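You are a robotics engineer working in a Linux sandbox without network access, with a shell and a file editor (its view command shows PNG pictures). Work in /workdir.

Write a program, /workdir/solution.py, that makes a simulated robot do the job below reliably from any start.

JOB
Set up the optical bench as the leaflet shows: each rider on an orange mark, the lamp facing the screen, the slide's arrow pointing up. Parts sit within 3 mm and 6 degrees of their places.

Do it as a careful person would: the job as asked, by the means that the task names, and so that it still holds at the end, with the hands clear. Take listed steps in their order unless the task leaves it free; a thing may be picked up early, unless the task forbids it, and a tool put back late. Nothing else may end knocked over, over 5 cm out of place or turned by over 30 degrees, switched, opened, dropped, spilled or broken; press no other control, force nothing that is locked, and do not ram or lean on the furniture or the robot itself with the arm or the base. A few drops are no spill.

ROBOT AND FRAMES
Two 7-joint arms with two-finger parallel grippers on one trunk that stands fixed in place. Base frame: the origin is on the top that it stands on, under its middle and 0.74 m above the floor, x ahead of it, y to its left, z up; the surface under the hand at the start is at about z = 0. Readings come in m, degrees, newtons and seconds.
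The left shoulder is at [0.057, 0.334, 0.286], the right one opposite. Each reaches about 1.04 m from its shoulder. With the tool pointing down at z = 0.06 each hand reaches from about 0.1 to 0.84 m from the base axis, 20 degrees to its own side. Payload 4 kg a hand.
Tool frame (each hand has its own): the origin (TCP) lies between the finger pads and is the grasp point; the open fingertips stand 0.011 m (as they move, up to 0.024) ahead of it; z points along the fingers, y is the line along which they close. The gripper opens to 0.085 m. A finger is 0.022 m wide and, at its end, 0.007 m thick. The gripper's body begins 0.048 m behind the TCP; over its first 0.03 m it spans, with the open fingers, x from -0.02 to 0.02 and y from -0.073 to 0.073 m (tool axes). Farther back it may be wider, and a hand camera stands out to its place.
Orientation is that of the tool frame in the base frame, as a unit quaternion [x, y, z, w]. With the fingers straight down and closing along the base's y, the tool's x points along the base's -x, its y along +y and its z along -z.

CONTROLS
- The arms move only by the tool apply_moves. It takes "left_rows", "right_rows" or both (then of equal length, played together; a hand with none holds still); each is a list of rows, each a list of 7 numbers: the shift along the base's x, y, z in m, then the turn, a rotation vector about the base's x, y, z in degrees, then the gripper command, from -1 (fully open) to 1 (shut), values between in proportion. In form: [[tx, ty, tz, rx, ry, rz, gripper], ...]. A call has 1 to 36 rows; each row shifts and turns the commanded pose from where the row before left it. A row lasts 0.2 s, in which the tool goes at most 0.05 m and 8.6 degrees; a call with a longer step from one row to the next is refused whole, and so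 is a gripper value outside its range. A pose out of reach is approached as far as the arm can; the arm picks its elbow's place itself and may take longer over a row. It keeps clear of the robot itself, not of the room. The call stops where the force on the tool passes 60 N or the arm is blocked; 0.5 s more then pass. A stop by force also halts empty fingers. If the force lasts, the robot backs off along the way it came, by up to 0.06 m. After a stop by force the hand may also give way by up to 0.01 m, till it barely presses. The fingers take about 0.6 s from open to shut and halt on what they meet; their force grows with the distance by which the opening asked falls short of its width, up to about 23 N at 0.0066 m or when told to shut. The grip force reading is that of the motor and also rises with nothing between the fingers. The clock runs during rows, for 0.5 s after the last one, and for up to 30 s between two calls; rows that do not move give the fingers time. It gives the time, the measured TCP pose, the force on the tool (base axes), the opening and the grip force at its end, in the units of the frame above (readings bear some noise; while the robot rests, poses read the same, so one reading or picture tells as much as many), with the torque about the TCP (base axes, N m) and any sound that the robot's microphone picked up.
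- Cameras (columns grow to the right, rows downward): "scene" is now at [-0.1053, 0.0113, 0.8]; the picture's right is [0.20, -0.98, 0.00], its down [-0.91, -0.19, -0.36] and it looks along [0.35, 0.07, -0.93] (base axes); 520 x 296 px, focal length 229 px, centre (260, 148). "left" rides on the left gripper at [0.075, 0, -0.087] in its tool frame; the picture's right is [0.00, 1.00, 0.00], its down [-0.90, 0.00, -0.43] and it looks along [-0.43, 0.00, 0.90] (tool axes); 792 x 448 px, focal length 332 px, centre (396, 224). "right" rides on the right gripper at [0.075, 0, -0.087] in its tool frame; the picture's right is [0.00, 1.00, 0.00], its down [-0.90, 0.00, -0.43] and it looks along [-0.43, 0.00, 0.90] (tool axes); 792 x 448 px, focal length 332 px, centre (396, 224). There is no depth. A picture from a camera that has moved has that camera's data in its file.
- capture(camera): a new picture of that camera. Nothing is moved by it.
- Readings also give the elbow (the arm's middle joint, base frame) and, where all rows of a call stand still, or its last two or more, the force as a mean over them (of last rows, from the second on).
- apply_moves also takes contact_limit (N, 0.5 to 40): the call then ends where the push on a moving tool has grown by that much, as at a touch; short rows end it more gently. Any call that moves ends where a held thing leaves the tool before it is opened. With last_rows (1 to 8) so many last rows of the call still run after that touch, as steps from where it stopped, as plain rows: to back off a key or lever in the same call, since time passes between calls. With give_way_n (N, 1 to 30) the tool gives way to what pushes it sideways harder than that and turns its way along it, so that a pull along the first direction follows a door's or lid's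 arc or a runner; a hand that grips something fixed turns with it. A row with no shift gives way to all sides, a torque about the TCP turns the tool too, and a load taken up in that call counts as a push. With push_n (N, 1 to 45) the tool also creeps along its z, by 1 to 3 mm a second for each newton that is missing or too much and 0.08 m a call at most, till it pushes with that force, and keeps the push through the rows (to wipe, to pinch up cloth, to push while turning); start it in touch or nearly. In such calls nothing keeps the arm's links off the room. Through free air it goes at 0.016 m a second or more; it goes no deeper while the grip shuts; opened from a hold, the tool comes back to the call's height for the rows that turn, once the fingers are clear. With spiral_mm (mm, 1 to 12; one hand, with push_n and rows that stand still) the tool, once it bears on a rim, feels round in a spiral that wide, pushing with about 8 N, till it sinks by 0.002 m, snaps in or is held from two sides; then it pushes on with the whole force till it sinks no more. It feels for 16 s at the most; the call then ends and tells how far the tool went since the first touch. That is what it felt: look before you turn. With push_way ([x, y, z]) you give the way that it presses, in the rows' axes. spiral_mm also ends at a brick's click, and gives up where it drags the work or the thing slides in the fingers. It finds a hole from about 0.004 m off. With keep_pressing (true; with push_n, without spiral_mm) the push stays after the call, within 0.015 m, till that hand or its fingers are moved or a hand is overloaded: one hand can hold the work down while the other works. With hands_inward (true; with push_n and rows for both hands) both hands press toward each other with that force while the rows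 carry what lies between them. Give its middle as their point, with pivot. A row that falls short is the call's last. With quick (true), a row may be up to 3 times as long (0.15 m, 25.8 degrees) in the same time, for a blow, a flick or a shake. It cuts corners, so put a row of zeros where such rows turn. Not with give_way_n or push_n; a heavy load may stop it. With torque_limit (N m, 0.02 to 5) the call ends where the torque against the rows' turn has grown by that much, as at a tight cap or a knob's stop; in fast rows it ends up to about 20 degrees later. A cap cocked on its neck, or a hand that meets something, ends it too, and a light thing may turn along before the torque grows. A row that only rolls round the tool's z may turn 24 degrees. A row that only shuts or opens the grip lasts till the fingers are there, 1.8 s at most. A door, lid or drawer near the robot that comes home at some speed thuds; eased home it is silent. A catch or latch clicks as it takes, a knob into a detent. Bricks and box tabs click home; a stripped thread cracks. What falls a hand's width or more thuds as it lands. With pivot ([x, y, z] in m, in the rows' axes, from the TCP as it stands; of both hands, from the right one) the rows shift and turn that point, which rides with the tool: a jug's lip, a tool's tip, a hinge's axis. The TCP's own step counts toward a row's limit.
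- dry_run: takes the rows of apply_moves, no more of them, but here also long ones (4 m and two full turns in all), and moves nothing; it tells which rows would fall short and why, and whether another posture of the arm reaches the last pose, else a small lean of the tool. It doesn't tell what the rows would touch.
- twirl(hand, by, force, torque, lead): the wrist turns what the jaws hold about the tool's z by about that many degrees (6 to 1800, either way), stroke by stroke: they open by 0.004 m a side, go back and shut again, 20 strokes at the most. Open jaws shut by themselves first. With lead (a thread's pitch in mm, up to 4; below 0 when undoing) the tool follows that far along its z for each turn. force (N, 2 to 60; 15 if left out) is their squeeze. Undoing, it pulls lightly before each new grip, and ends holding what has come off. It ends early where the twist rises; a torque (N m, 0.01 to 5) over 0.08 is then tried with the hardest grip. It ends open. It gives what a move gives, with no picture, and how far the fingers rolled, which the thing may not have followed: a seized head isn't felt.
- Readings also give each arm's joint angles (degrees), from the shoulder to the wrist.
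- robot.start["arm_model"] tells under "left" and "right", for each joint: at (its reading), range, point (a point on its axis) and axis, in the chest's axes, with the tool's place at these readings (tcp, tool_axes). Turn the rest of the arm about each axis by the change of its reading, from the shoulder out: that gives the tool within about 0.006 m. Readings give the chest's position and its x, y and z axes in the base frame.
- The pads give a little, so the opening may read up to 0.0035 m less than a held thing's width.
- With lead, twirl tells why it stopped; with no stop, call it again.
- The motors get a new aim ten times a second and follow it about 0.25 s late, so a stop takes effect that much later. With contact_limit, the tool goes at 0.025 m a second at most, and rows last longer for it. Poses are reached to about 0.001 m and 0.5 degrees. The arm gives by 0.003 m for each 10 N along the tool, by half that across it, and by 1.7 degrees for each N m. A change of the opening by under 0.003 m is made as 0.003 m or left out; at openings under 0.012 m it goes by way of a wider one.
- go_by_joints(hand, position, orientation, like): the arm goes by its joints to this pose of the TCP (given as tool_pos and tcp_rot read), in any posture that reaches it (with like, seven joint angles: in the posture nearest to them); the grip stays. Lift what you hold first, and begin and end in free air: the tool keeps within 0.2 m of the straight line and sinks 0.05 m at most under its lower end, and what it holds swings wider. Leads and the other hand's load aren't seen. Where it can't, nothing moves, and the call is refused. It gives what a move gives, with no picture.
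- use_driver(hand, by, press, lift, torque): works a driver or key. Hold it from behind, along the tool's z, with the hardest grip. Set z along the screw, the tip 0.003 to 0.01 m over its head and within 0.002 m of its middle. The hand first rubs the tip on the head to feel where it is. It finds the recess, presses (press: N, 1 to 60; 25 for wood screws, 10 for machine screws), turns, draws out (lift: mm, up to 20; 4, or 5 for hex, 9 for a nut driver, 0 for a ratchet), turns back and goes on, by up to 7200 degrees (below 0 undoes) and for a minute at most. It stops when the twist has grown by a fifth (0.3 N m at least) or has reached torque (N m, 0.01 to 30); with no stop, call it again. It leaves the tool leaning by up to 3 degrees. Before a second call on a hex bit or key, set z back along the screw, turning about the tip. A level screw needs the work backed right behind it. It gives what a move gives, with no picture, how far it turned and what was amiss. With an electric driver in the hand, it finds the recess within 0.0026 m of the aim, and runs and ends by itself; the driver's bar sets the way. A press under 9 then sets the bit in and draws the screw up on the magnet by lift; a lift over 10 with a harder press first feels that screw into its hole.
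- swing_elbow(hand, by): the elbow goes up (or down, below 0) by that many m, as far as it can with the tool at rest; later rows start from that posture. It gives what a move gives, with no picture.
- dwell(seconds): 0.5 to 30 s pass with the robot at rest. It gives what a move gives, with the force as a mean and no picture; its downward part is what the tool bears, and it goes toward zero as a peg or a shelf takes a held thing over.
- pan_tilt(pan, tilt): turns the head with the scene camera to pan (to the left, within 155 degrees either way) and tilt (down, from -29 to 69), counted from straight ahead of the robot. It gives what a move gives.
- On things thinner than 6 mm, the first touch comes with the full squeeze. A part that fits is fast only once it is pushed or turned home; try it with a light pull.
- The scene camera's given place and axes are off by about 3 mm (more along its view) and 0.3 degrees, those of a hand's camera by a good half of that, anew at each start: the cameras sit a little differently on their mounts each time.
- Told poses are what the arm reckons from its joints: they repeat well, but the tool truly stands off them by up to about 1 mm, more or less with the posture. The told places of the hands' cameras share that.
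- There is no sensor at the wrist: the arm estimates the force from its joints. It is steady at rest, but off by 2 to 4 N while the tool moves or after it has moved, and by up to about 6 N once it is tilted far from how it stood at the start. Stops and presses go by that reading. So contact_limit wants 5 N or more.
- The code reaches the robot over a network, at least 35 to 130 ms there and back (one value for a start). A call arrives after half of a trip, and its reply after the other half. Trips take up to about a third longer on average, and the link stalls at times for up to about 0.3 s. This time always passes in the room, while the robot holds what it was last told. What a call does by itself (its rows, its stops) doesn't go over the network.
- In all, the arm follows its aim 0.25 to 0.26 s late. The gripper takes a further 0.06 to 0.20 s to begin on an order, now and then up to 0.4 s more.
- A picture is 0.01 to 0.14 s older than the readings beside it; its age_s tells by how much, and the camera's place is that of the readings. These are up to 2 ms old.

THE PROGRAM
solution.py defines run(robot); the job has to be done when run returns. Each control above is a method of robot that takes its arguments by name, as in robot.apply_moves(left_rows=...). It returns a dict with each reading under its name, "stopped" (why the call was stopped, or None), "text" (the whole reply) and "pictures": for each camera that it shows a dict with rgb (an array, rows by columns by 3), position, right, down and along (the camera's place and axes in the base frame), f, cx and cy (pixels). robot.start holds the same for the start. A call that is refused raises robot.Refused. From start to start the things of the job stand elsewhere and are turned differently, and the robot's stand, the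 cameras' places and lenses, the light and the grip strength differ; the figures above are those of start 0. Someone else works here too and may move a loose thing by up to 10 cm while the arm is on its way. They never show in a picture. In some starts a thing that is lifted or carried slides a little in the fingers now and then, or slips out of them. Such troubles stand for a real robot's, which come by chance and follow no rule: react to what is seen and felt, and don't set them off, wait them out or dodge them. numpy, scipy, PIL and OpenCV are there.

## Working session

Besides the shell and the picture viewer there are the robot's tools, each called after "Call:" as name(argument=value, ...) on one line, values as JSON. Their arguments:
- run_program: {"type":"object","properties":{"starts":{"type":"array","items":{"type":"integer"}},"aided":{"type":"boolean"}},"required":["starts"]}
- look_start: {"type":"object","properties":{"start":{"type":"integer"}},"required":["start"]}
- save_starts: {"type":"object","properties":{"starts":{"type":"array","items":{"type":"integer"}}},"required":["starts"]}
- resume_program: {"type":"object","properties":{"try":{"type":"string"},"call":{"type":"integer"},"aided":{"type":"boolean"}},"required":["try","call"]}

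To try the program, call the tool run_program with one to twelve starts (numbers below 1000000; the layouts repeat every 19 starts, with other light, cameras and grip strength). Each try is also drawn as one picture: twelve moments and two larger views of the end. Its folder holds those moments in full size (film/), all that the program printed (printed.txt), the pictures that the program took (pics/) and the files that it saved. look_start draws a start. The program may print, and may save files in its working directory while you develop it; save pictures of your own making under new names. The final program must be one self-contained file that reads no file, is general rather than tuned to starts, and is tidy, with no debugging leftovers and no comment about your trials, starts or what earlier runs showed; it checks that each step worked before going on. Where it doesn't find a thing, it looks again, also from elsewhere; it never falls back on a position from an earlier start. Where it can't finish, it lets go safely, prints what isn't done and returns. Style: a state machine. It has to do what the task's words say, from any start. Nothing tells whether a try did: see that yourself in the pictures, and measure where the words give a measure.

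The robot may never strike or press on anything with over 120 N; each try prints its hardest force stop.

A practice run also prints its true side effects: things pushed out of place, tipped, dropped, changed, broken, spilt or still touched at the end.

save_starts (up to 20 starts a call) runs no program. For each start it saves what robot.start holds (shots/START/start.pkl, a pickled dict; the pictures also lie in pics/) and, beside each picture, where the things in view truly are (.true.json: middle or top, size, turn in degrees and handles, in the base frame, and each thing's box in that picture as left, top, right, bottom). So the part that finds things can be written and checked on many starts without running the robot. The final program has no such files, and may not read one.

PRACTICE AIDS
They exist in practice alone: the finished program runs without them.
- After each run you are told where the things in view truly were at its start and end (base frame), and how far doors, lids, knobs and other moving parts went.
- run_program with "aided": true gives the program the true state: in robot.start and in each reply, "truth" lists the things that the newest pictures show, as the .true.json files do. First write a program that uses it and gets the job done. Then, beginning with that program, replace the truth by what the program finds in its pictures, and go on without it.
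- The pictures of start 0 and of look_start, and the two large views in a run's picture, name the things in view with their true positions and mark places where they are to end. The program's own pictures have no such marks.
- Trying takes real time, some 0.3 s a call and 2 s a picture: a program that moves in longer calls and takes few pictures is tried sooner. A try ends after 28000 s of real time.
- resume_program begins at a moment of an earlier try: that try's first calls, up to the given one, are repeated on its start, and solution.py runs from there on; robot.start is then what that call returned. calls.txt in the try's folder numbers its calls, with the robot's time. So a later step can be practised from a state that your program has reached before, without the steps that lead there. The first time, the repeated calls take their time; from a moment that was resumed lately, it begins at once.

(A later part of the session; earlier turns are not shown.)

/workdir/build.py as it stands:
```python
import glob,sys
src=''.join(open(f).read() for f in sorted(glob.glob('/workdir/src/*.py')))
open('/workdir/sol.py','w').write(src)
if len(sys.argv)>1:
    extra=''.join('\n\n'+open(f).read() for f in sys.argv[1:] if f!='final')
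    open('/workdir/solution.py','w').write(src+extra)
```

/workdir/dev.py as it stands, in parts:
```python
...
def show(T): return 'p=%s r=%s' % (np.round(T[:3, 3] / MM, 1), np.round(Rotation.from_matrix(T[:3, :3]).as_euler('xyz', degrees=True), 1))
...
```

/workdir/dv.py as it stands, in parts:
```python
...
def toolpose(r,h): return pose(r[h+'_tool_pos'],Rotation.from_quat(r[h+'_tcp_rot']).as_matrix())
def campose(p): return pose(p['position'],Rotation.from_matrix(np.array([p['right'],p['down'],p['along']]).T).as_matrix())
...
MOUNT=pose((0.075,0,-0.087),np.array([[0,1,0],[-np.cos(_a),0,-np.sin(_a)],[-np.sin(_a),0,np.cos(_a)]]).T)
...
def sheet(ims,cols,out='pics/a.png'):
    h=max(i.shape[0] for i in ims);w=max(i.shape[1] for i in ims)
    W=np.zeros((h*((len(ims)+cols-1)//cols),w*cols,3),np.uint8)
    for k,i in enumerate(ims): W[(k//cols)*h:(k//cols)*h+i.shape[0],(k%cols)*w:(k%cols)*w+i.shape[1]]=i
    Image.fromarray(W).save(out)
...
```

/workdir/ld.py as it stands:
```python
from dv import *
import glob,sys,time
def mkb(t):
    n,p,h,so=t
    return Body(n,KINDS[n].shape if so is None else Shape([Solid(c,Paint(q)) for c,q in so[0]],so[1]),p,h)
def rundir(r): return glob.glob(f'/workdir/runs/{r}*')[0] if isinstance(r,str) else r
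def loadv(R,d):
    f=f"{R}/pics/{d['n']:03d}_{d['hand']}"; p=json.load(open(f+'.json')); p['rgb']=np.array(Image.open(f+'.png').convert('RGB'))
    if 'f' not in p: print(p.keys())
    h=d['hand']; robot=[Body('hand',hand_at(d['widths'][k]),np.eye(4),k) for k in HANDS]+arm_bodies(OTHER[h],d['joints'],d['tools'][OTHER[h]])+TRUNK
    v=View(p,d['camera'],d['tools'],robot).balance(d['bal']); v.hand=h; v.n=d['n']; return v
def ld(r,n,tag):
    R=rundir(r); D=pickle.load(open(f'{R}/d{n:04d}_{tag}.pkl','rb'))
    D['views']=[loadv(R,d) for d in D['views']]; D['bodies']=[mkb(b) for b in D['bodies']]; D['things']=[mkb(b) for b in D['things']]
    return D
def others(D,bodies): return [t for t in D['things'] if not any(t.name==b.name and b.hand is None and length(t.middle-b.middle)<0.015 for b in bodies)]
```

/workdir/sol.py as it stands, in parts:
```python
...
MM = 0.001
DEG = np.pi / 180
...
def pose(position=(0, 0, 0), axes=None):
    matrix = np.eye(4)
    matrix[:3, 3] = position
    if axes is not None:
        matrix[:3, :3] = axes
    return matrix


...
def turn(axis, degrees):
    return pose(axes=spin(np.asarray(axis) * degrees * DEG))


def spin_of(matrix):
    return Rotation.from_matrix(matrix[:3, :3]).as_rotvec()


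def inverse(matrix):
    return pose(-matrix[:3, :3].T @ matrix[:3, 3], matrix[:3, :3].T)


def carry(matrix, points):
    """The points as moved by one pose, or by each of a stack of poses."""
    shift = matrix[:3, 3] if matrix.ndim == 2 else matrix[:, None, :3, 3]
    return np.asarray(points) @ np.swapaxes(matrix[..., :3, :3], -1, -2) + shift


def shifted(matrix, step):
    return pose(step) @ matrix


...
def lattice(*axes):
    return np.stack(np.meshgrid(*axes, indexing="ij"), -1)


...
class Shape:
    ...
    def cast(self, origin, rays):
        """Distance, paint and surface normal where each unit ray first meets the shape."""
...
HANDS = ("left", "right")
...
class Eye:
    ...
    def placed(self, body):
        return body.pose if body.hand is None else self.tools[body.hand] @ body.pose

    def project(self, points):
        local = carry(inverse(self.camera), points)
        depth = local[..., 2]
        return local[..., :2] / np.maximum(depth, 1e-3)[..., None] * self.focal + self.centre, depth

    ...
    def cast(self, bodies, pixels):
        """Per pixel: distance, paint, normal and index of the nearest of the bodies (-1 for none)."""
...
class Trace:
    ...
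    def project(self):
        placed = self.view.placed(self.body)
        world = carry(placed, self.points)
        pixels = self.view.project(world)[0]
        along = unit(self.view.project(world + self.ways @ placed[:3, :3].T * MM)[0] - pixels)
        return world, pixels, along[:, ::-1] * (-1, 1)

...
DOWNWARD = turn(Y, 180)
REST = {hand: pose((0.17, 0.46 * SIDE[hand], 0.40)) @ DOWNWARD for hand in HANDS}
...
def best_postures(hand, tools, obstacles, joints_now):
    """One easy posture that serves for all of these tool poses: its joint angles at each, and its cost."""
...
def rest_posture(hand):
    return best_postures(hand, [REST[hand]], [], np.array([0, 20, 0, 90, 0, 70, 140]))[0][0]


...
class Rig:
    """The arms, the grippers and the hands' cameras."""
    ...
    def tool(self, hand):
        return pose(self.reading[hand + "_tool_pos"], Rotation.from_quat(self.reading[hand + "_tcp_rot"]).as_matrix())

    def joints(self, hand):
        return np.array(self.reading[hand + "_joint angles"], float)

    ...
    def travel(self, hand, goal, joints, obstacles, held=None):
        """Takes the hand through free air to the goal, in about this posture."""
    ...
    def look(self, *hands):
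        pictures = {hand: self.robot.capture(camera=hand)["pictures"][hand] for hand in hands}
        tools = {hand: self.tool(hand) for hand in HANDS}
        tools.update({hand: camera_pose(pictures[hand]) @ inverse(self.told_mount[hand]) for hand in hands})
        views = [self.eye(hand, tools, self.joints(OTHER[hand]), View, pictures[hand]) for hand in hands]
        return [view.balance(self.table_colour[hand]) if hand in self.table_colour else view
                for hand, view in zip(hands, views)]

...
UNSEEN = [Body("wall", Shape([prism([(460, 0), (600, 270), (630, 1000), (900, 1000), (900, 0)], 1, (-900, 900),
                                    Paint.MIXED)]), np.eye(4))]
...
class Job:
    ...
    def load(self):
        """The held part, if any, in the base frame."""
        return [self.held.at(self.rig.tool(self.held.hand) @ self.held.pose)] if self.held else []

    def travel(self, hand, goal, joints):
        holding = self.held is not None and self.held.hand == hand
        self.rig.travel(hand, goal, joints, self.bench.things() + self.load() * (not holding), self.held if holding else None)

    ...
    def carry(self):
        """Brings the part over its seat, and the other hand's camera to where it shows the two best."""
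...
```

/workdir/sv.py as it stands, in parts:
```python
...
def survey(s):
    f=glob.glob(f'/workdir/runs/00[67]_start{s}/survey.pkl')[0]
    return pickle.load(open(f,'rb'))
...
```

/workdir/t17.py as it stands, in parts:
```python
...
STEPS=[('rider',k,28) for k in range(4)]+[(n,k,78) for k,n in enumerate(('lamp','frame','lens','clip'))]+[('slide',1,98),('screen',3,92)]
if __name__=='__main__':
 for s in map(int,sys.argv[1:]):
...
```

```bash
cd /workdir && sed -n '126,400p' runs/010_start7/log.txt | grep -v "^ *[0-9]*    follow.*sup 0.[789]" | sed 's/doubt \[[^]]*\]//' | cut -c1-235 | head -120; cut -c1-150 runs/008*/log.txt | head -32
```

```text
  437 CHOOSE  call 210
  438    visit right w 40 open 60 lean 1 cost 0.2 margin 3.0 p=[ 401.8 -425.6   83.9] r=[-179.7   -0.9  -89.2] obs
  438 APPROACH lamp at mark 1 call 210
  450 GRASP lamp at mark 1 call 218
  462    width 39.1
  462 CARRY lamp at mark 1 call 224
  489    visit right w 40 open 60 lean 2 cost 0.4 margin 3.0 p=[135.7 105.8 129.3] r=[178.7  -1.  -64.3] obs
  489 ALIGN lamp at mark 1 call 229
  492    stack [230, 231] rel p=[ -0.5 -10.5  55.5] r=[-11.9  -0.1   0.5]  rail s0.90/0.96 rider s0.65/0.96 lamp s0.87/0.75 [rider err [ 0.4  1.4 -0.9] yaw 0.2 tilt 0.1/0] [lamp err [ 0.4  1.4 -0.4] yaw -0.3 tilt 11.9/12]
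  492 CARRY lamp at mark 1 call 231
  508 HAND_OVER lamp at mark 1 call 233
  579    follow [246, 247] lamp left sup 0.69 match 0.19 shown 268 moved [-1.5 -0.2  0.6] 0.7 [lamp err [ 0.6  0.6 -0.3] yaw 0.1 tilt 32.5/32]
  579 CARRY lamp at mark 1 call 247
  607    visit left w 56 open 76 lean 75 cost 0.3 margin 3.0 p=[146.7 104.8 120.8] r=[179.5  74.9  24. ] obs
  607 ALIGN lamp at mark 1 call 251
  609    follow [252, 253] lamp left sup 0.63 match 0.03 shown 207 moved [ 0.1 -0.4 -0.2] 2.4 [lamp err [ 1.6 -0.6 -1.2] yaw -1.9 tilt 0.7/0]
  609    stack [252, 253] rel p=[ 0.1  0.8 58.4] r=[-0.4 -0.2 -1.3]  rail s0.39/0.00 rider s0.54/0.00 lamp s0.69/0.46 [rider err [ 1.   0.7 -2.1] yaw 0.2 tilt 0.0/0] [lamp err [ 1.6 -0.8 -1.2] yaw -1.1 tilt 0.4/0]
  619    follow [259, 260] lamp left sup 0.58 match 0.02 shown 198 moved [ 0.  -0.1 -0.1] 0.7 [lamp err [ 1.9 -0.3 -0.8] yaw -2.5 tilt 0.2/0]
  619    stack [259, 260] rel p=[ 1.8  1.9 25. ] r=[-0.2 -0.1 -0.1]  rail s0.25/0.00 rider s0.59/0.00 lamp s0.61/0.46 [rider err [ 0.5  1.3 -1.3] yaw 0.3 tilt 0.0/0] [lamp err [ 1.9 -0.3 -0.8] yaw -2.1 tilt 0.2/0]
  628    follow [265, 266] lamp left sup 0.64 match 0.02 shown 209 moved [-0.  -1.  -0.5] 4.8 [lamp err [ 1.8  0.7 -1.2] yaw -6.6 tilt 1.8/1]
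  628    stack [265, 266] rel p=[ 0.9  2.1 25.7] r=[-1.2 -1.4 -4.9]  rail s0.35/0.00 rider s0.78/0.00 lamp s0.71/0.45 [rider err [ 0.4  0.9 -1.4] yaw 0.2 tilt 0.0/0] [lamp err [ 1.6  0.7 -1.2] yaw -6.9 tilt 1.8/1]
  633    follow [268, 269] lamp left sup 0.55 match 0.00 shown 204 moved [ 0.3 -0.1 -0.4] 0.5 [lamp err [ 1.3  1.2 -0.8] yaw -7.4 tilt 0.3/2]
  633    stack [268, 269] rel p=[ 1.4  1.9 26. ] r=[-0.  -0.5 -1.3]  rail s0.31/0.00 rider s0.63/0.12 lamp s0.63/0.38 [rider err [ 0.1  1.5 -1.2] yaw 0.2 tilt 0.0/0] [lamp err [ 1.2  1.3 -0.7] yaw -8.3 tilt 0.5/2]
  638    follow [272, 273] lamp left sup 0.53 match 0.01 shown 213 moved [ 0.2 -0.3 -0.3] 1.7 [lamp err [ 1.9  1.8 -0.8] yaw -9.6 tilt 0.9/3]
  639    stack [272, 273] rel p=[ 0.8  1.7 25.7] r=[-0.6 -1.4 -3.3]  rail s0.35/0.00 rider s0.60/0.17 lamp s0.65/0.35 [rider err [ 0.4  1.5 -1.1] yaw 0.1 tilt 0.0/0] [lamp err [ 2.1  2.2 -0.9] yaw -11.4 tilt 1.6/3]
  639 INSERT lamp at mark 1 call 273
  642    STOPPED 274 apply_moves stopped in row 7 (left hand): the force on the tool changed by as much as was asked; the commanded pose now lies on the row's line, as far along as the tool got F [1.7, 0.2, 2.1] [3.0, 0.3, 5.5]
  644    follow [275, 276] lamp left sup 0.52 match 0.01 shown 225 moved [-0.2  0.3  0.3] 2.3 [lamp err [ 1.8  1.7 -1. ] yaw -8.7 tilt 0.4/3]
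  644    stack [275, 276] rel p=[ 1.7  1.2 23.9] r=[ 0.1 -0.1 -0.1]  rail s0.29/0.00 rider s0.65/0.00 lamp s0.57/0.35 [rider err [ 0.2  2.4 -1.4] yaw 0.2 tilt 0.0/0] [lamp err [ 1.8  1.6 -1. ] yaw -8.2 tilt 0.3/3]
  644    SETBACK the lamp stopped 24 mm short of its seat
  644 RECOVER lamp at mark 1 call 276
  649    follow [278] lamp left sup 0.45 match 0.01 shown 74 moved [ 0.1  0.9 -0.3] 5.1 [lamp err [ 3.1  1.4 -1.1] yaw -3.8 tilt 3.1/0]
  649 CARRY lamp at mark 1 call 278
  666    visit left w 56 open 76 lean 72 cost 0.1 margin 3.0 p=[144.4 103.5 120.8] r=[-176.3   71.7   31.5] obs
  666 ALIGN lamp at mark 1 call 280
  668    follow [281, 282] lamp left sup 0.66 match 0.00 shown 169 moved [-0.5  0.5  1.4] 3.2 [lamp err [ 1.9  0.4 -0.9] yaw -2.3 tilt 1.0/0]
  668    stack [281, 282] rel p=[ 1.2  1.8 57.6] r=[-0.3 -0.   0.3]  rail s0.44/0.00 rider s0.64/0.00 lamp s0.77/0.47 [rider err [ 0.8  1.3 -1.9] yaw 0.0 tilt 0.0/0] [lamp err [ 1.9  0.2 -0.9] yaw -1.8 tilt 1.4/0]
  675    follow [285, 286] lamp left sup 0.69 match 0.02 shown 116 moved [ 0.   0.1 -0.1] 3.1 [lamp err [ 1.8  0.1 -0.8] yaw -1.1 tilt 2.4/1]
  675    stack [285, 286] rel p=[ 2.   2.  26.2] r=[ 0.4 -0.1 -0.3]  rail s0.42/0.00 rider s0.62/0.00 lamp s0.78/0.63 [rider err [ 0.7  2.1 -2.4] yaw 0.1 tilt 0.0/0] [lamp err [ 2.   0.3 -0.8] yaw -1.5 tilt 4.2/1]
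  678    SETBACK the left hand stopped short: out of reach
  678 RECOVER lamp at mark 1 call 287
  682    follow [289] lamp left sup 0.52 match 0.02 shown 31 moved [ 1.7 -0.1 -2.8] 9.6 [lamp err [ 4.4  1.6 -1.7] yaw -0.9 tilt 7.4/1]
  682 CARRY lamp at mark 1 call 289
  698    visit left w 56 open 76 lean 73 cost 0.1 margin 3.0 p=[143.2 102.8 120. ] r=[-177.3   73.    27.3] obs
  698 ALIGN lamp at mark 1 call 291
  700    follow [292, 293] lamp left sup 0.35 match 0.02 shown 18 moved [ 0.9 -0.1  0.4] 16.2 [lamp err [ 4.2  1.5 -2.8] yaw 0.2 tilt 12.6/1]
  700    SETBACK the lamp isn't seen in the fingers
  700 RECOVER lamp at mark 1 call 293
  701    follow [294] lamp left sup 0.37 match 0.04 shown 17 moved [0.9 0.1 0.5] 16.3 [lamp err [ 4.3  1.3 -2.9] yaw -0.3 tilt 12.6/1]
  701 SET_DOWN lamp at mark 1 call 294
  734    STOPPED 299 apply_moves stopped in row 25 (left hand): the force on the tool changed by as much as was asked; the commanded pose now lies on the row's line, as far along as the tool go F [1.3, 0.3, 1.9] [1.8, -0.1, 0.1]
  739 SURVEY lamp at mark 1 call 302
  739 SEARCH lamp at mark 1 call 302
  810    stock True seated [0, 1, 2, 3] missing [] marks [-169.8  -95.1   19.8  169.8] ['leaflet', 'clutter', 'clutter', 'clutter', 'board', 'board', 'wall', 'wall']
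  810      loose lamp p=[258.2  47.9  11. ] r=[77.4 -0.  89.6]
  810      loose frame p=[ 192.2 -450.    22. ] r=[ -0.1   0.4 105.6]
  810      loose lens p=[ 401.7 -342.2   26.1] r=[ 0.4  0.2 90. ]
  810      loose clip p=[ 271.6 -341.3   27.2] r=[ 0.   0.3 90. ]
  810      loose screen p=[498.3 239.1  22.6] r=[ 0.2 -1.3  0.3]
  810      loose slide p=[496.8 342.   23.3] r=[   0.     0.5 -179.9]
  810 CHOOSE  call 318
  810    visit left w 40 open 60 lean 17 cost 0.3 margin 3.0 p=[307.1  45.6  36.6] r=[-162.6   -0.    89.6] 
  810 APPROACH lamp at mark 1 call 318
  825 GRASP lamp at mark 1 call 323
  838    width 39.7
  838 CARRY lamp at mark 1 call 329
  843    REFUSED go_by_joints it found no way there; nothing moved
  844    REFUSED go_by_joints it found no way there; nothing moved
  844    REFUSED go_by_joints it found no way there; nothing moved
  849    REFUSED go_by_joints it found no way there; nothing moved
  851    REFUSED go_by_joints it found no way there; nothing moved
  851    SETBACK no free way for the left arm
  851 RECOVER lamp at mark 1 call 332
  852 CARRY lamp at mark 1 call 333
  853    REFUSED go_by_joints it found no way there; nothing moved
  853    REFUSED go_by_joints it found no way there; nothing moved
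  854    REFUSED go_by_joints it found no way there; nothing moved
  854    REFUSED go_by_joints it found no way there; nothing moved
  854    REFUSED go_by_joints it found no way there; nothing moved
  854    SETBACK no free way for the left arm
  854 RECOVER lamp at mark 1 call 333
  855 CARRY lamp at mark 1 call 334
  856    REFUSED go_by_joints it found no way there; nothing moved
  856    REFUSED go_by_joints it found no way there; nothing moved
  857    REFUSED go_by_joints it found no way there; nothing moved
  857    REFUSED go_by_joints it found no way there; nothing moved
  858    REFUSED go_by_joints it found no way there; nothing moved
  858    SETBACK no free way for the left arm
  858 RECOVER lamp at mark 1 call 334
  858 SET_DOWN lamp at mark 1 call 335
  879    STOPPED 339 apply_moves stopped in row 21 (left hand): the force on the tool changed by as much as was asked; the commanded pose now lies on the row's line, as far along as the tool go F [1.6, 0.1, 1.5] [1.2, 0.7, -0.8]
  884 SURVEY lamp at mark 1 call 342
  884 SEARCH lamp at mark 1 call 342
  950    stock True seated [0, 1, 2, 3] missing [] marks [-169.8  -95.1   19.8  169.8] ['leaflet', 'clutter', 'clutter', 'clutter', 'board', 'board', 'wall', 'wall']
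  950      loose lamp p=[355.9 111.2  11. ] r=[  75.7    0.7 -103.5]
  950      loose frame p=[ 192.1 -450.    21.7] r=[ -0.    0.3 105.5]
  950      loose lens p=[ 401.8 -342.1   25.8] r=[ 0.2  0.3 89.8]
  950      loose clip p=[ 271.6 -341.    26.7] r=[-0.   0.3 90.1]
  950      loose screen p=[497.8 239.2  20.4] r=[-0.  -0.2  0.2]
  950      loose slide p=[497.2 342.2  22.8] r=[-0.  -0.5 -0.2]
  950 CHOOSE  call 358
  951    visit right w 60 open 80 lean 15 cost 1.0 margin 3.0 p=[ 192.5 -451.5   68.5] r=[-180.    14.7  -74.5] 
  951 APPROACH frame at mark 2 call 358
  965 GRASP frame at mark 2 call 363
  979    width 60.1
  979 CARRY frame at mark 2 call 369
 1005    visit right w 60 open 80 lean 16 cost 0.4 margin 3.0 p=[168.   38.4 126. ] r=[-179.4   16.4  115.1] obs
 1005 ALIGN frame at mark 2 call 372
 1007    stack [373, 374] rel p=[-2.2 -1.3 56.3] r=[-0.8 -0.9 -0.4]  rail s0.90/0.96 rider s0.65/0.97 frame s0.94/0.91 [rider err [-0.6  0.2 -1.4] yaw 0.4 tilt 0.1/0] [frame err [-0.6 -1.  -0.2] yaw -0.2 tilt 1.2/1]
 1015    stack [379, 380] rel p=[-0.3 -0.5 27.3] r=[ 0.3 -0.1 -0.4]  rail s0.87/0.96 rider s0.73/0.97 frame s0.86/0.85 [rider err [-0.7  0.1 -1.7] yaw 0.3 tilt 0.1/0] [frame err [-0.3 -0.8 -0.4] yaw -0.1 tilt 0.4/0]
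 1015 INSERT frame at mark 2 call 380
 1024    stack [382, 383] rel p=[ 0.  -0.   0.7] r=[-0.1  0.1 -0.1]  rail s0.93/0.96 rider s0.76/0.95 frame s0.92/0.91 [rider err [-0.4 -0.6 -1.4] yaw 0.1 tilt 0.0/0] [frame err [-0.4 -0.6 -0.7] yaw 0.2 tilt 0.1/0]
 1024 TRIM frame at mark 2 call 383
 1024 RELEASE frame at mark 2 call 383
 1030 CHECK frame at mark 2 call 386
 1031    stack [387, 388] rel p=[ 0.1 -0.1  0.7] r=[-0.1 -0.2  0.1]  rail s0.80/0.96 rider s0.75/0.95 frame s0.88/0.96 [rider err [-0.6 -0.4 -1.7] yaw 0.1 tilt 0.0/0] [frame err [-0.6 -0.5 -1. ] yaw 0.4 tilt 0.2/0]
 1032 CHOOSE  call 388
 1033    visit right w 56 open 76 lean 15 cost 0.2 margin 3.0 p=[ 402.  -339.8   78.3] r=[-179.8   15.3   89.8] obs
 1033 APPROACH lens at mark 3 call 388
 1050 GRASP lens at mark 3 call 394
[0. 0. 0.] [0. 0. 0.] 1 {} err [0. 0. 0.] [0.   0.11 0.  ] F [0.5, -0.1, 0.8] t 0.8 None
[0. 0. 0.] [0. 0. 0.] 1 {} err [ 0.   0.  -0.1] [0. 0. 0.] F [0.4, -0.1, 0.8] t 0.7 None
[0.3 0.  0. ] [0. 0. 0.] 1 {} err [-0.3  0.   0.1] [0. 0. 0.] F [0.5, -0.1, 0.8] t 0.8 None
[0.3 0.  0. ] [0. 0. 0.] 1 {} err [-0.3  0.   0. ] [0. 0. 0.] F [0.5, -0.1, 0.8] t 0.8 None
[0.  0.5 0. ] [0. 0. 0.] 1 {} err [ 0.4  0.  -0.2] [-0.11  0.11  0.  ] F [0.4, 0.4, 0.2] t 0.7 None
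[ 0.  -0.5  0. ] [0. 0. 0.] 1 {} err [0.1 0.4 0.3] [ 0.11 -0.11  0.  ] F [0.5, 0.5, 0.3] t 0.8 None
[1. 0. 0.] [0. 0. 0.] 1 {} err [ 0.1  0.2 -0.1] [-0.11  0.11  0.  ] F [0.5, 0.1, 0.2] t 0.8 None
[-1.  0.  0.] [0. 0. 0.] 1 {} err [-0.1 -0.3 -0.2] [ 0.11 -0.11  0.  ] F [0.7, -0.2, 0.4] t 0.8 None
[0. 3. 0.] [0. 0. 0.] 1 {} err [-0.1  0.   0.3] [-0.11  0.   -0.  ] F [0.3, -0.4, 0.0] t 0.7 None
[ 0. -3.  0.] [0. 0. 0.] 1 {} err [ 0.2 -0.  -0.1] [ 0.11 -0.    0.  ] F [0.0, 0.0, 0.6] t 0.8 None
[ 0.  0. -3.] [0. 0. 0.] 1 {} err [ 0.1  0.2 -0. ] [0. 0. 0.] F [1.0, -0.4, 1.1] t 0.7 None
[ 0.  0. -3.] [0. 0. 0.] 1 {} err [ 0.1 -0.1 -0.2] [-0.11  0.11  0.  ] F [0.7, -0.5, 1.0] t 0.8 None
[  0.   0. -10.] [0. 0. 0.] 1 {} err [-1.1 -0.3 -0.2] [0. 0. 0.] F [1.4, -0.6, 1.5] t 0.8 None
[  0.   0. -10.] [0. 0. 0.] 1 {} err [ 0.2  0.5 -0.3] [0. 0. 0.] F [0.4, -0.4, 0.8] t 0.8 None
[ 0.  0. 26.] [0. 0. 0.] 1 {} err [ 0.  -0.3  1.3] [ 0.11 -0.11  0.  ] F [-0.3, 0.4, 0.3] t 0.7 None
[0. 0. 0.] [0.3 0.  0. ] 1 {} err [ 0.1  0.  -0.6] [-0.3  0.   0. ] F [-0.1, 0.6, 0.4] t 0.8 None
[0. 0. 0.] [0.  0.5 0. ] 1 {} err [ 1.2 -0.1  0.1] [0.34 0.07 0.  ] F [-0.6, 0.6, 1.4] t 0.8 None
[0. 0. 0.] [0. 0. 1.] 1 {} err [-0.8  0.1 -0.1] [ 0.   -0.    0.03] F [-0.6, 1.0, 0.9] t 0.7 None
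[0. 0. 0.] [ 0.  0. -1.] 1 {} err [ 0.1  0.  -0.3] [-0.    0.   -0.03] F [0.0, 0.8, 0.9] t 0.8 None
[  0.   0. -30.] [0. 0. 0.] 6 {} err [-0.1 -0.6 -0.6] [-0.11  0.11  0.  ] F [-0.1, 0.4, 1.1] t 1.8 None
[ 0.  0. 30.] [0. 0. 0.] 6 {} err [-0.1  0.1  1. ] [ 0.11 -0.11 -0.  ] F [-0.3, -0.2, 0.6] t 1.7 None
[  0.   0. -30.] [0. 0. 0.] 6 {} err [ 0.   0.2 -0.2] [-0.11  0.11  0.  ] F [1.4, 0.0, 1.0] t 1.8 None
[ 0.  0. 30.] [0. 0. 0.] 6 {} err [0.  0.1 0. ] [ 0.11 -0.11 -0.  ] F [0.3, 0.1, 0.1] t 1.8 None
[  0.   0. -30.] [0. 0. 0.] 6 {'contact_limit': 5} err [-0.3 -0.5 -0.5] [-0.11  0.11  0.  ] F [1.1, -0.2, 0.0] t 1.7 None
[ 0.  0. 30.] [0. 0. 0.] 6 {'contact_limit': 3} err [0.2 0.2 0.8] [ 0.11 -0.11 -0.  ] F [0.1, -0.1, -1.4] t 1.8 None
[  0.   0. -30.] [0. 0. 0.] 6 {'contact_limit': 5} err [ 0.2  0.2 -1. ] [-0.11  0.11  0.  ] F [0.1, 0.1, 0.7] t 1.8 None
[ 0.  0. 30.] [0. 0. 0.] 6 {'contact_limit': 3} err [-0.2  0.   0.8] [ 0.11 -0.11 -0.  ] F [-0.3, -0.5, 0.5] t 1.8 None
[  0.   0. -10.] [0. 0. 0.] 5 {'contact_limit': 5} err [-0.4  0.4 -0.6] [-0.11  0.11  0.  ] F [-0.2, 0.3, 0.6] t 1.5 None
[ 0.  0. -5.] [0. 0. 0.] 5 {'contact_limit': 5} err [0.5 0.  0.6] [ 0.11 -0.11 -0.  ] F [-0.4, 1.2, 1.1] t 1.6 None
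[ 0.  0. 15.] [0. 0. 0.] 3 {} err [0.  0.  0.3] [0. 0. 0.] F [-1.3, 0.3, 0.1] t 1.1 None
[60.  0.  0.] [0. 0. 0.] 2 {} err [ 0.4 -0.5 -0.5] [-0.    0.11  0.  ] F [-0.2, 0.2, 0.9] t 1.2 None
[0. 0. 0.] [0. 0. 0.] 3 {} err [-0.2  0.   0. ] [ 0.   -0.11 -0.  ] F [-0.2, 0.2, 1.0] t 1.1 None
```

```bash
cd /workdir && awk '$1>1050' runs/010_start7/log.txt | grep -v "^ *[0-9]*    follow.*sup 0.[789]" | grep -v "loose\|TRIM\|RELEASE\|CHOOSE\|REFUSED" | sed 's/doubt \[[^]]*\]//; s/rail s[^ ]* //; s/\[rider err[^]]*\][^]]*\]//' | cut -c1-200 | head -75
```

```text
 1063    follow [400] lens right sup 0.61 match 0.16 shown 136 moved [-1.   0.3 -0.1] 0.6 [lens err [-0.9 -0.3 -1.3] yaw -0.4 tilt 0.4/0]
 1063    width 55.5
 1063 CARRY lens at mark 3 call 400
 1075    visit right w 56 open 76 lean 15 cost 0.2 margin 3.0 p=[217.8 -69.3 127. ] r=[-179.2   15.   115.9] obs
 1075 ALIGN lens at mark 3 call 402
 1077    follow [403, 404] lens right sup 0.60 match 0.20 shown 231 moved [-0.1 -0.   0.1] 0.6 [lens err [-0.9 -0.3 -1.4] yaw -0.2 tilt 0.4/0]
 1077    stack [403, 404] rel p=[-1.  -0.4 59.1] r=[0.3 0.5 0.7]  rider s0.84/0.97 lens s0.53/0.57  [lens err [-1.  -0.1 -1.1] yaw -0.1 tilt 0.6/0]
 1083    follow [407, 408] lens right sup 0.57 match 0.18 shown 223 moved [-0.2  0.   0.4] 0.2 [lens err [-0.6 -0.7 -1.4] yaw -0.2 tilt 0.1/1]
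 1084    stack [407, 408] rel p=[-0.7 -0.5 26.8] r=[-0.1  0.1 -0.3]  rider s0.90/0.96 lens s0.59/0.54  [lens err [-0.8 -0.3 -1. ] yaw -0.1 tilt 0.1/1]
 1090    follow [413, 414] lens right sup 0.62 match 0.17 shown 224 moved [-0.3 -0.   0.5] 0.3 [lens err [-0.  -0.4 -1.1] yaw 0.0 tilt 0.1/1]
 1090    stack [413, 414] rel p=[-0.1 -1.  27.2] r=[-0.1  0.  -0.3]  rider s0.90/0.95 lens s0.58/0.57  [lens err [-0.2 -0.  -0.7] yaw -0.1 tilt 0.1/1]
 1095    follow [417, 418] lens right sup 0.59 match 0.17 shown 221 moved [-0.3 -0.   0.6] 0.2 [lens err [-0.2 -0.8 -1.3] yaw 0.4 tilt 0.1/1]
 1095    stack [417, 418] rel p=[-0.7 -0.9 27. ] r=[-0.   0.   0.2]  rider s0.90/0.97 lens s0.61/0.57  [lens err [-0.4 -0.5 -0.9] yaw 0.4 tilt 0.0/1]
 1099    follow [420, 421] lens right sup 0.61 match 0.17 shown 221 moved [-0.2 -0.   0.4] 0.2 [lens err [-0.3 -0.7 -1.2] yaw 0.4 tilt 0.1/1]
 1099    stack [420, 421] rel p=[-0.7 -1.  27.1] r=[-0.1  0.   0.1]  rider s0.88/0.94 lens s0.62/0.54  [lens err [-0.4 -0.4 -0.9] yaw 0.3 tilt 0.1/1]
 1099 INSERT lens at mark 3 call 421
 1109    follow [423, 424] lens right sup 0.60 match 0.09 shown 169 moved [-0.3 -0.3  0.6] 0.9 [lens err [-0.2 -1.5 -1.5] yaw 0.7 tilt 0.3/0]
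 1110    stack [423, 424] rel p=[ 0.2 -0.6  0.7] r=[-0.1 -0.1  0.5]  rider s0.88/0.93 lens s0.71/0.51  [lens err [-0.2 -1.2 -1.2] yaw 0.7 tilt 0.2/0]
 1115 CHECK lens at mark 3 call 427
 1116    stack [428, 429] rel p=[ 0.5 -0.3  0.9] r=[-0.1 -0.9 -1.5]  rider s0.88/0.96 lens s0.72/0.75  [lens err [-0.3  0.3 -1.2] yaw -1.3 tilt 0.9/0]
 1117    visit right w 16 open 36 lean 15 cost 0.5 margin 3.0 p=[ 274.8 -340.9   62.7] r=[179.7  15.    0. ] obs
 1117 APPROACH clip at mark 4 call 429
 1128 GRASP clip at mark 4 call 436
 1140    follow [442] clip right sup 0.60 match 0.20 shown 113 moved [0.2 0.3 0.6] 2.7 [clip err [ 0.2  1.7 -1.1] yaw 0.2 tilt 2.9/2]
 1140    width 18.0
 1140 CARRY clip at mark 4 call 442
 1151    visit right w 16 open 36 lean 17 cost 0.2 margin 3.0 p=[ 287.4 -207.   111.1] r=[-178.1   16.4   25.4] obs
 1151 ALIGN clip at mark 4 call 445
 1153    stack [446, 447] rel p=[ 1.8 -0.4 59.1] r=[-1.6  0.1 -0.3]  rider s0.95/0.80 clip s0.89/0.91  [clip err [-1.1  1.5 -0.2] yaw 0.0 tilt 1.7/2]
 1162    stack [453, 454] rel p=[-1.9  0.2 26.6] r=[-0.2  0.3 -0.1]  rider s0.95/0.73 clip s0.92/0.90  [clip err [-1.1  1.  -0.3] yaw 0.3 tilt 0.3/0]
 1169    stack [459, 460] rel p=[-1.1 -0.6 27. ] r=[-0.1  0.3 -0.1]  rider s0.94/0.73 clip s0.91/0.90  [clip err [-0.4  1.2  0. ] yaw 0.3 tilt 0.3/0]
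 1176    stack [465, 466] rel p=[-1.4  0.5 27.3] r=[ 0.2 -0.1  0.3]  rider s0.93/0.77 clip s0.94/0.90  [clip err [-0.6  0.9 -0.8] yaw -0.2 tilt 0.2/0]
 1179    stack [468, 469] rel p=[-1.6  0.4 27.2] r=[ 0.   0.1 -0. ]  rider s0.93/0.76 clip s0.94/0.90  [clip err [-0.7  0.9 -0.8] yaw 0.5 tilt 0.1/0]
 1179 INSERT clip at mark 4 call 469
 1188    stack [471, 472] rel p=[0.4 0.4 0.5] r=[ 0.  -0.   0.1]  rider s0.80/0.77 clip s0.96/0.91  [clip err [-0.7  1.4 -0.5] yaw 0.5 tilt 0.0/0]
 1194 CHECK clip at mark 4 call 475
 1196    stack [476, 477] rel p=[0.5 0.3 0.4] r=[ 0.  -0.3  0. ]  rider s0.93/0.81 clip s0.97/0.96  [clip err [-0.6  1.4 -0.8] yaw 0.5 tilt 0.3/0]
 1196    visit left w 3 open 23 lean 0 cost 0.4 margin 3.0 p=[496.8 342.3  73.2] r=[179.5   0.   89.8] obs
 1196 APPROACH slide at mark 2 call 477
 1209    follow [482] slide None sup 0.48 match 0.48 shown 69 moved [  9.4   2.5 -23.4] 22.5 [slide err [  9.4   2.7 -22.7] yaw 2.5 tilt 23.0/0]
 1210    visit left w 3 open 23 lean 29 cost 0.4 margin 3.0 p=[494.4 351.2  52.4] r=[156.2  17.6  84.9] 
 1210 APPROACH slide at mark 2 call 482
 1216 SURVEY slide at mark 2 call 485
 1216 SEARCH slide at mark 2 call 485
 1281    stock True seated [0, 1, 2, 3, 5, 6, 7] missing [] marks [-169.8  -95.1   19.8  169.8] ['leaflet', 'clutter', 'clutter', 'clutter', 'board', 'board', 'wall', 'wall']
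 1281    visit left w 3 open 23 lean 0 cost 0.3 margin 3.0 p=[496.8 342.   73.3] r=[179.6  -0.1  89.8] 
 1281 APPROACH slide at mark 2 call 502
 1290    follow [505] slide None sup 0.47 match 0.17 shown 127 moved [ 0.2 -0.  -0.6] 1.4 [slide err [ 0.2 -0.   0.3] yaw 0.6 tilt 0.8/0]
 1292    follow [505, 507] slide None sup 0.44 match 0.17 shown 196 moved [0.5 0.2 0.3] 1.0 [slide err [0.7 0.2 0.6] yaw 0.6 tilt 1.4/0]
 1292 GRASP slide at mark 2 call 507
 1305    follow [513] slide left sup 0.68 match 0.10 shown 60 moved [-1.2 -1.9  0.3] 3.3 [slide err [ 0.2 -0.   0.4] yaw -2.6 tilt 0.0/0]
 1305    width 2.8
 1305 CARRY slide at mark 2 call 513
 1320    visit left w 3 open 23 lean 1 cost 0.6 margin 3.0 p=[171.1  34.6 149.1] r=[179.8   1.2  28.3] obs
 1320 ALIGN slide at mark 2 call 516
 1322    stack [517, 518] rel p=[ 0.8  1.6 70.4] r=[ 0.6 -0.2  2.5]  rider s0.74/0.91 frame s0.96/0.93 slide s0.63/0.71 [frame err [ 0.8 -0.9 -0.4] yaw 0.4 tilt 0.1/0] [slide err [ 0.3 -0.9  0. ] yaw 
 1333    stack [524, 525] rel p=[ 0.7  1.2 38. ] r=[-0.7  0.2 -0. ]  rider s0.79/0.87 frame s0.96/0.91 slide s0.82/0.81 [frame err [ 0.6 -1.  -0.7] yaw 0.4 tilt 0.0/0] [slide err [ 0.3 -1.1 -0.8] yaw 
 1341    stack [530, 531] rel p=[ 0.6  1.1 37. ] r=[0.  0.3 0.1]  rider s0.80/0.84 frame s0.96/0.91 slide s0.82/0.79 [frame err [ 0.5 -1.  -0.7] yaw 0.3 tilt 0.1/0] [slide err [-0.3 -1.2 -0.7] yaw -0.
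 1349    stack [536, 537] rel p=[ 0.9  0.9 37. ] r=[ 0.3 -0.3 -0.5]  rider s0.76/0.86 frame s0.96/0.91 slide s0.78/0.81 [frame err [ 0.8 -0.9 -0.9] yaw 0.3 tilt 0.1/0] [slide err [-0.1 -0.3 -0.9] yaw 
 1354    stack [540, 541] rel p=[ 0.7  1.7 36.9] r=[-0.   0.1 -0.1]  rider s0.73/0.85 frame s0.96/0.91 slide s0.79/0.81 [frame err [ 0.5 -1.3 -0.8] yaw 0.3 tilt 0.1/0] [slide err [ 0.3 -1.2 -0.9] yaw 
 1354 INSERT slide at mark 2 call 541
 1358    STOPPED 542 apply_moves stopped in row 7 (left hand): the force on the tool changed by as much as was asked; the commanded pose now lies on the row's line, as far along as the tool got F [2.3
 1360    stack [543, 544] rel p=[ 1.   2.7 33.6] r=[ 0.8 -0.3  0.4]  rider s0.73/0.81 frame s0.94/0.93 slide s0.82/0.77 [frame err [ 1.2 -0.7 -0.8] yaw 0.2 tilt 0.3/1] [slide err [ 0.6 -0.5 -1.1] yaw 
 1360    SETBACK the slide stopped 34 mm short of its seat
 1360 RECOVER slide at mark 2 call 544
 1365 CARRY slide at mark 2 call 546
 1395    visit left w 3 open 23 lean 3 cost 0.5 margin 3.0 p=[173.1  35.6 147.9] r=[179.8   3.4  25.6] obs
 1395 ALIGN slide at mark 2 call 550
 1397    stack [551, 552] rel p=[ 1.5 -0.3 70.2] r=[-0.8  0.   0.5]  rider s0.67/0.84 frame s0.97/0.95 slide s0.85/0.83 [frame err [ 0.5 -1.2 -1.2] yaw 0.4 tilt 0.2/0] [slide err [ 0.3 -1.5  0.1] yaw 
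 1403    stack [555, 556] rel p=[ 0.8  1.  37.1] r=[ 0.1  0.3 -0.2]  rider s0.73/0.84 frame s0.97/0.90 slide s0.85/0.83 [frame err [ 0.5 -1.  -1.3] yaw 0.4 tilt 0.1/0] [slide err [-0.2 -1.4 -1.2] yaw 
 1408    stack [559, 560] rel p=[ 0.7  1.  37.4] r=[-0.1  0.   0.1]  rider s0.67/0.80 frame s0.97/0.91 slide s0.86/0.79 [frame err [ 0.5 -0.9 -1.2] yaw 0.4 tilt 0.0/0] [slide err [ 0.7 -1.1 -0.8] yaw 
 1415    stack [565, 566] rel p=[ 0.8  1.3 36.9] r=[-0.  -0.1  0.1]  rider s0.67/0.84 frame s0.96/0.91 slide s0.80/0.79 [frame err [ 0.5 -1.2 -1. ] yaw 0.3 tilt 0.1/0] [slide err [-0.  -1.3 -1.2] yaw 
 1423    stack [571, 572] rel p=[ 1.1  1.3 37.8] r=[ 0.1 -0.1  0.1]  rider s0.72/0.82 frame s0.97/0.91 slide s0.83/0.79 [frame err [ 0.6 -1.2 -1.1] yaw 0.3 tilt 0.1/0] [slide err [ 0.2 -0.6 -0.4] yaw 
 1423 INSERT slide at mark 2 call 572
 1427    STOPPED 573 apply_moves stopped in row 8 (left hand): the force on the tool changed by as much as was asked; the commanded pose now lies on the row's line, as far along as the tool got F [1.8
```

```bash
cd /workdir && cat > sh.py <<'E'
from ld import *
# usage: sh.py run n:tag ...   shows every view of the dumps with the bodies' outlines
def crop(v,bs,size=420,pad=25,wireit=True):
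    P=np.vstack([carry(v.placed(b),b.shape.corners) for b in bs if b.name!='rail'] )
    px=np.clip(v.project(P)[0],0,v.size); c=(px.min(0)+px.max(0))/2; h=(px.max(0)-px.min(0)).max()/2+pad; s=size/(2*h)
    M=np.array([[s,0,-(c[0]-h)*s],[0,s,-(c[1]-h)*s]])
    im=cv2.warpAffine(np.clip(255*(np.clip(v.colour,0,255)/255.)**0.7,0,255).astype(np.uint8),M,(size,size),flags=cv2.INTER_CUBIC)
    if wireit:
        g=(lattice(np.arange(size),np.arange(size))[...,::-1].reshape(-1,2))/s+(c-h)
        d,p,n,w=v.cast(bs+v.robot,g); lab=np.where(w<len(bs),w*20+p,-20).reshape(size,size)
        e=(lab!=np.roll(lab,1,0))|(lab!=np.roll(lab,1,1)); e&=(np.add.outer(np.arange(size),np.arange(size))%3==0); im[e]=(0,255,255)
    im=np.ascontiguousarray(im[::-1,::-1]) if v.camera[2,1]>0 else im
    cv2.putText(im,str(v.n),(4,16),0,0.5,(255,255,0)); return im
if __name__=='__main__':
    ims=[]
    for a in sys.argv[2:]:
        n,tag=a.split(':'); D=ld(sys.argv[1],int(n),{'f':'follow','s':'stack'}[tag]); bs=D['bodies'][1:]
        ims+=[crop(v,bs) for v in D['views']]
    sheet(ims,4)
E
python sh.py 010 253:s 266:s 273:s 293:f
```

```text
Traceback (most recent call last):
  File "/workdir/sh.py", line 17, in <module>
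    n,tag=a.split(':'); D=ld(sys.argv[1],int(n),{'f':'follow','s':'stack'}[tag]); bs=D['bodies'][1:]
                          ~~^^^^^^^^^^^^^^^^^^^^^^^^^^^^^^^^^^^^^^^^^^^^^^^^^^^^
  File "/workdir/ld.py", line 14, in ld
    D['views']=[loadv(R,d) for d in D['views']]; D['bodies']=[mkb(b) for b in D['bodies']]; D['things']=[mkb(b) for b in D['things']]
                ~~~~~^^^^^
  File "/workdir/ld.py", line 8, in loadv
    f=f"{R}/pics/{d['n']:03d}_{d['hand']}"; p=json.load(open(f+'.json')); p['rgb']=np.array(Image.open(f+'.png').convert('RGB'))
                                                        ~~~~^^^^^^^^^^^
FileNotFoundError: [Errno 2] No such file or directory: '/workdir/runs/010_start7/pics/252_right.json'
```

View /workdir/pics/a.png

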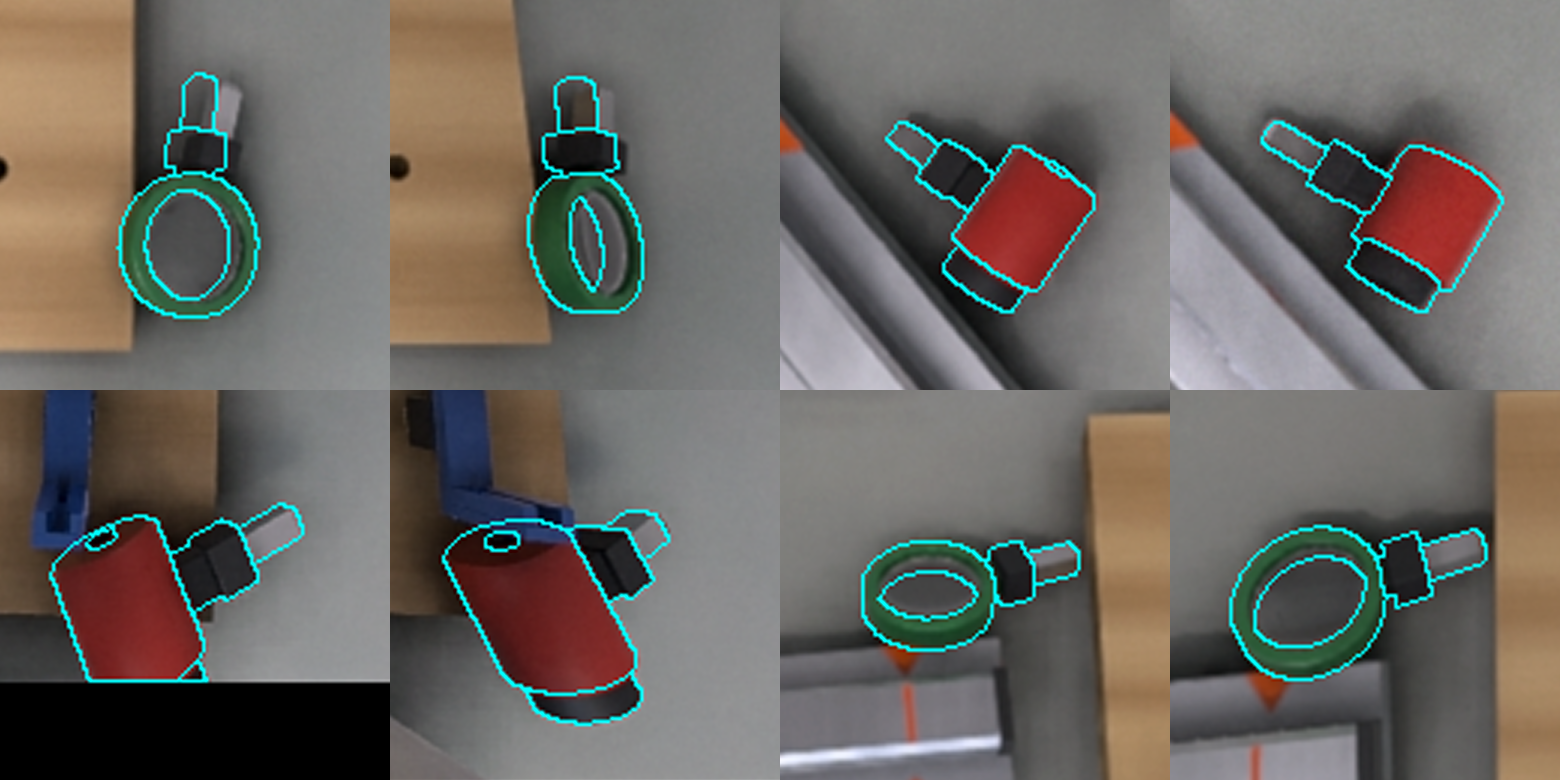

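```bash
cd /workdir && ls runs/010_start7/pics | wc -l; ls runs/010_start7/pics | grep png | sed -n '1,12p;70,100p' | tr '\n' ' '; cat runs/010_start7/pics/018_right.json; sed -n '228,236p' runs/010_start7/calls.txt; cat > t22.py <<'E'
from sv import *
for s in (7,3,12):
    S=survey(s)
    for c,p,r,t in S[:6]:
        print(s,c,show(inverse(MOUNT)@inverse(toolpose(r,c))@campose(p)))
    d=pickle.load(open(f'shots/{s}/start.pkl','rb'))
    for c in HANDS: print('start',c,show(inverse(MOUNT)@inverse(toolpose(d,c))@campose(d['pictures'][c])), d[c+'_tcp_rot'])
E
python t22.py
```

```text
542
000_left.png 000_right.png 000_scene.png 009_left.png 011_left.png 016_right.png 018_right.png 026_right.png 028_right.png 036_right.png 040_left.png 041_right.png 228_right.png 229_left.png 231_right.png 233_left.png 237_right.png 238_left.png 245_right.png 247_right.png 253_right.png 260_left.png 261_right.png 269_right.png 270_left.png 272_right.png 273_left.png 278_right.png 279_left.png 285_right.png 286_left.png 292_right.png 293_left.png 298_right.png 299_left.png 301_right.png 302_left.png 306_right.png 307_left.png 309_right.png 310_left.png 312_left.png 315_right.png {"position": [0.2705, -0.3999, 0.4199], "right": [-0.0028, 1.0, -0.002], "down": [0.979, 0.0032, 0.2039], "along": [0.2039, -0.0015, -0.979], "f": 331.8, "cx": 396.0, "cy": 224.0, "age_s": 0.025}228 450.2 s go_by_joints
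229 454.4 s go_by_joints
230 454.6 s capture
231 454.7 s capture
232 460.1 s go_by_joints
233 471.2 s go_by_joints
234 496.8 s go_by_joints
235 498.0 s apply_moves
236 501.5 s go_by_joints
7 right p=[-0.1 -0.4 -0. ] r=[-0.1  0.2 -0. ]
7 left p=[-0.6  0.1  0.8] r=[ 0.  0. -0.]
7 right p=[-0.3  0.1  0. ] r=[-0.1 -0.  -0. ]
7 right p=[1.1 0.1 0.1] r=[-0.  -0.1 -0.1]
7 left p=[-0.7  0.4  0.9] r=[-0.   0.1 -0.1]
7 left p=[-0.4  0.4  0.7] r=[ 0.   0.1 -0.1]
start left p=[-0.5  0.2  1.1] r=[-0.   0.1 -0.1] [0.001, 1.0, 0.0, 0.0]
start right p=[ 0.6 -0.1  0.3] r=[-0.   0.1 -0.1] [0.001, 1.0, 0.001, 0.0]
3 right p=[0.5 0.1 0.5] r=[ 0.1 -0.1  0. ]
3 left p=[-0.6 -0.3  0.6] r=[ 0.  -0.1  0. ]
3 right p=[ 0.4 -0.1  0.3] r=[ 0.  -0.1  0. ]
3 right p=[ 0.3 -0.   0.3] r=[ 0.1 -0.   0. ]
3 left p=[-0.4  0.4  0.6] r=[ 0.1 -0.2  0.1]
3 left p=[-0.8  0.3  0.6] r=[ 0.1  0.  -0. ]
start left p=[-0.5  0.2  0.7] r=[ 0.1 -0.   0. ] [0.001, 1.0, 0.0, 0.0]
start right p=[0.3 0.  0.1] r=[0.1 0.  0. ] [0.0, 1.0, 0.0, 0.001]
12 right p=[ 0.4 -0.   0.3] r=[ 0.  -0.1 -0.1]
12 left p=[-0.3 -0.6  0.9] r=[-0. -0. -0.]
12 right p=[ 0.1 -0.   0.2] r=[ 0.   0.  -0.1]
12 right p=[ 0.4 -0.2  0.2] r=[-0.   0.  -0.1]
12 left p=[-0.4 -0.   0.2] r=[ 0.1 -0.  -0.1]
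12 left p=[-0.6 -0.6  0.2] r=[0. 0. 0.]
start left p=[-0.2 -0.5  0.3] r=[ 0.1  0.1 -0. ] [0.0, 1.0, 0.0, 0.001]
start right p=[-0.1  0.4  0.2] r=[ 0.  0. -0.] [0.0, 1.0, 0.0, 0.0]
```

```bash
cd /workdir && cat > ex1.py <<'E'
np.set_printoptions(precision=2, suppress=True, linewidth=200)
def run(robot):
    log=open('log.txt','w')
    def P(*a): print(*a,file=log,flush=True)
    rig=Rig(robot); rnd=np.random.default_rng(0)
    for hand in HANDS: rig.travel(hand,REST[hand],rest_posture(hand),UNSEEN)
    def err(h,g): t=rig.tool(h); return (t[:3,3]-g[:3,3])/MM, spin_of(t@inverse(g))/DEG
    def rows(h,d,w,n=1,still=0,**k):
        rig.reading=robot.apply_moves(**{h+'_rows':[[*(d/n).tolist(),*(w/n).tolist(),-1]]*n+[[0]*6+[-1]]*still},**k)
    for h,g0 in (('left',pose((0.2,0.05,0.2))@turn(Z,25)@DOWNWARD),('right',pose((0.3,-0.2,0.2))@turn(Z,90)@DOWNWARD@turn(Y,15))):
        j=best_postures(h,[g0],[],rig.joints(h))[0][0]; rig.travel(h,g0,j,UNSEEN)
        P(h,'arrive',*err(h,g0))
        for k in range(3):
            rig.reading=robot.dwell(seconds=0.5); P(' dwell',*err(h,g0))
        v=rig.look(h)[0]; P(' cam',(v.tools[h][:3,3]-g0[:3,3])/MM)
        for name,gain,rot,k in (('pos1',1,0,{}),('full1',1,1,{}),('pos1 cl',1,0,{'contact_limit':10}),('pos1 still',1,0,{'still':3}),('pos.5',.5,0,{})):
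            for rep in range(3):
                g=shifted(g0,rnd.normal(size=3)*0.004)
                e,w=err(h,shifted(g,Z*0.02)); rows(h,-e*MM,-w,3); e,w=err(h,g); rows(h,-e*MM,-w,5)
                out=[]
                for it in range(7):
                    e,w=err(h,g); out.append('%.1f,%.1f,%.1f'%tuple(e))
                    rows(h,-e*MM*gain,-w*rot*gain,1,**k)
                e,w=err(h,g); s='%.1f,%.1f,%.1f'%tuple(e)
                rig.reading=robot.dwell(seconds=0.5); s+=' dw %.1f,%.1f,%.1f'%tuple(err(h,g)[0])
                v=rig.look(h)[0]; s+=' cam %.1f,%.1f,%.1f'%tuple((v.tools[h][:3,3]-g[:3,3])/MM)
                rows(h,-Z*0.004,np.zeros(3),4,contact_limit=8); s+=' down %.1f,%.1f,%.1f'%tuple(err(h,g)[0])
                P(name,' | '.join(out),'||',s,w)
        rig.aim[h]=rig.tool(h); rig.travel(h,REST[h],rest_posture(h),UNSEEN)
E
python build.py ex1.py
```

```text
(no output)
```

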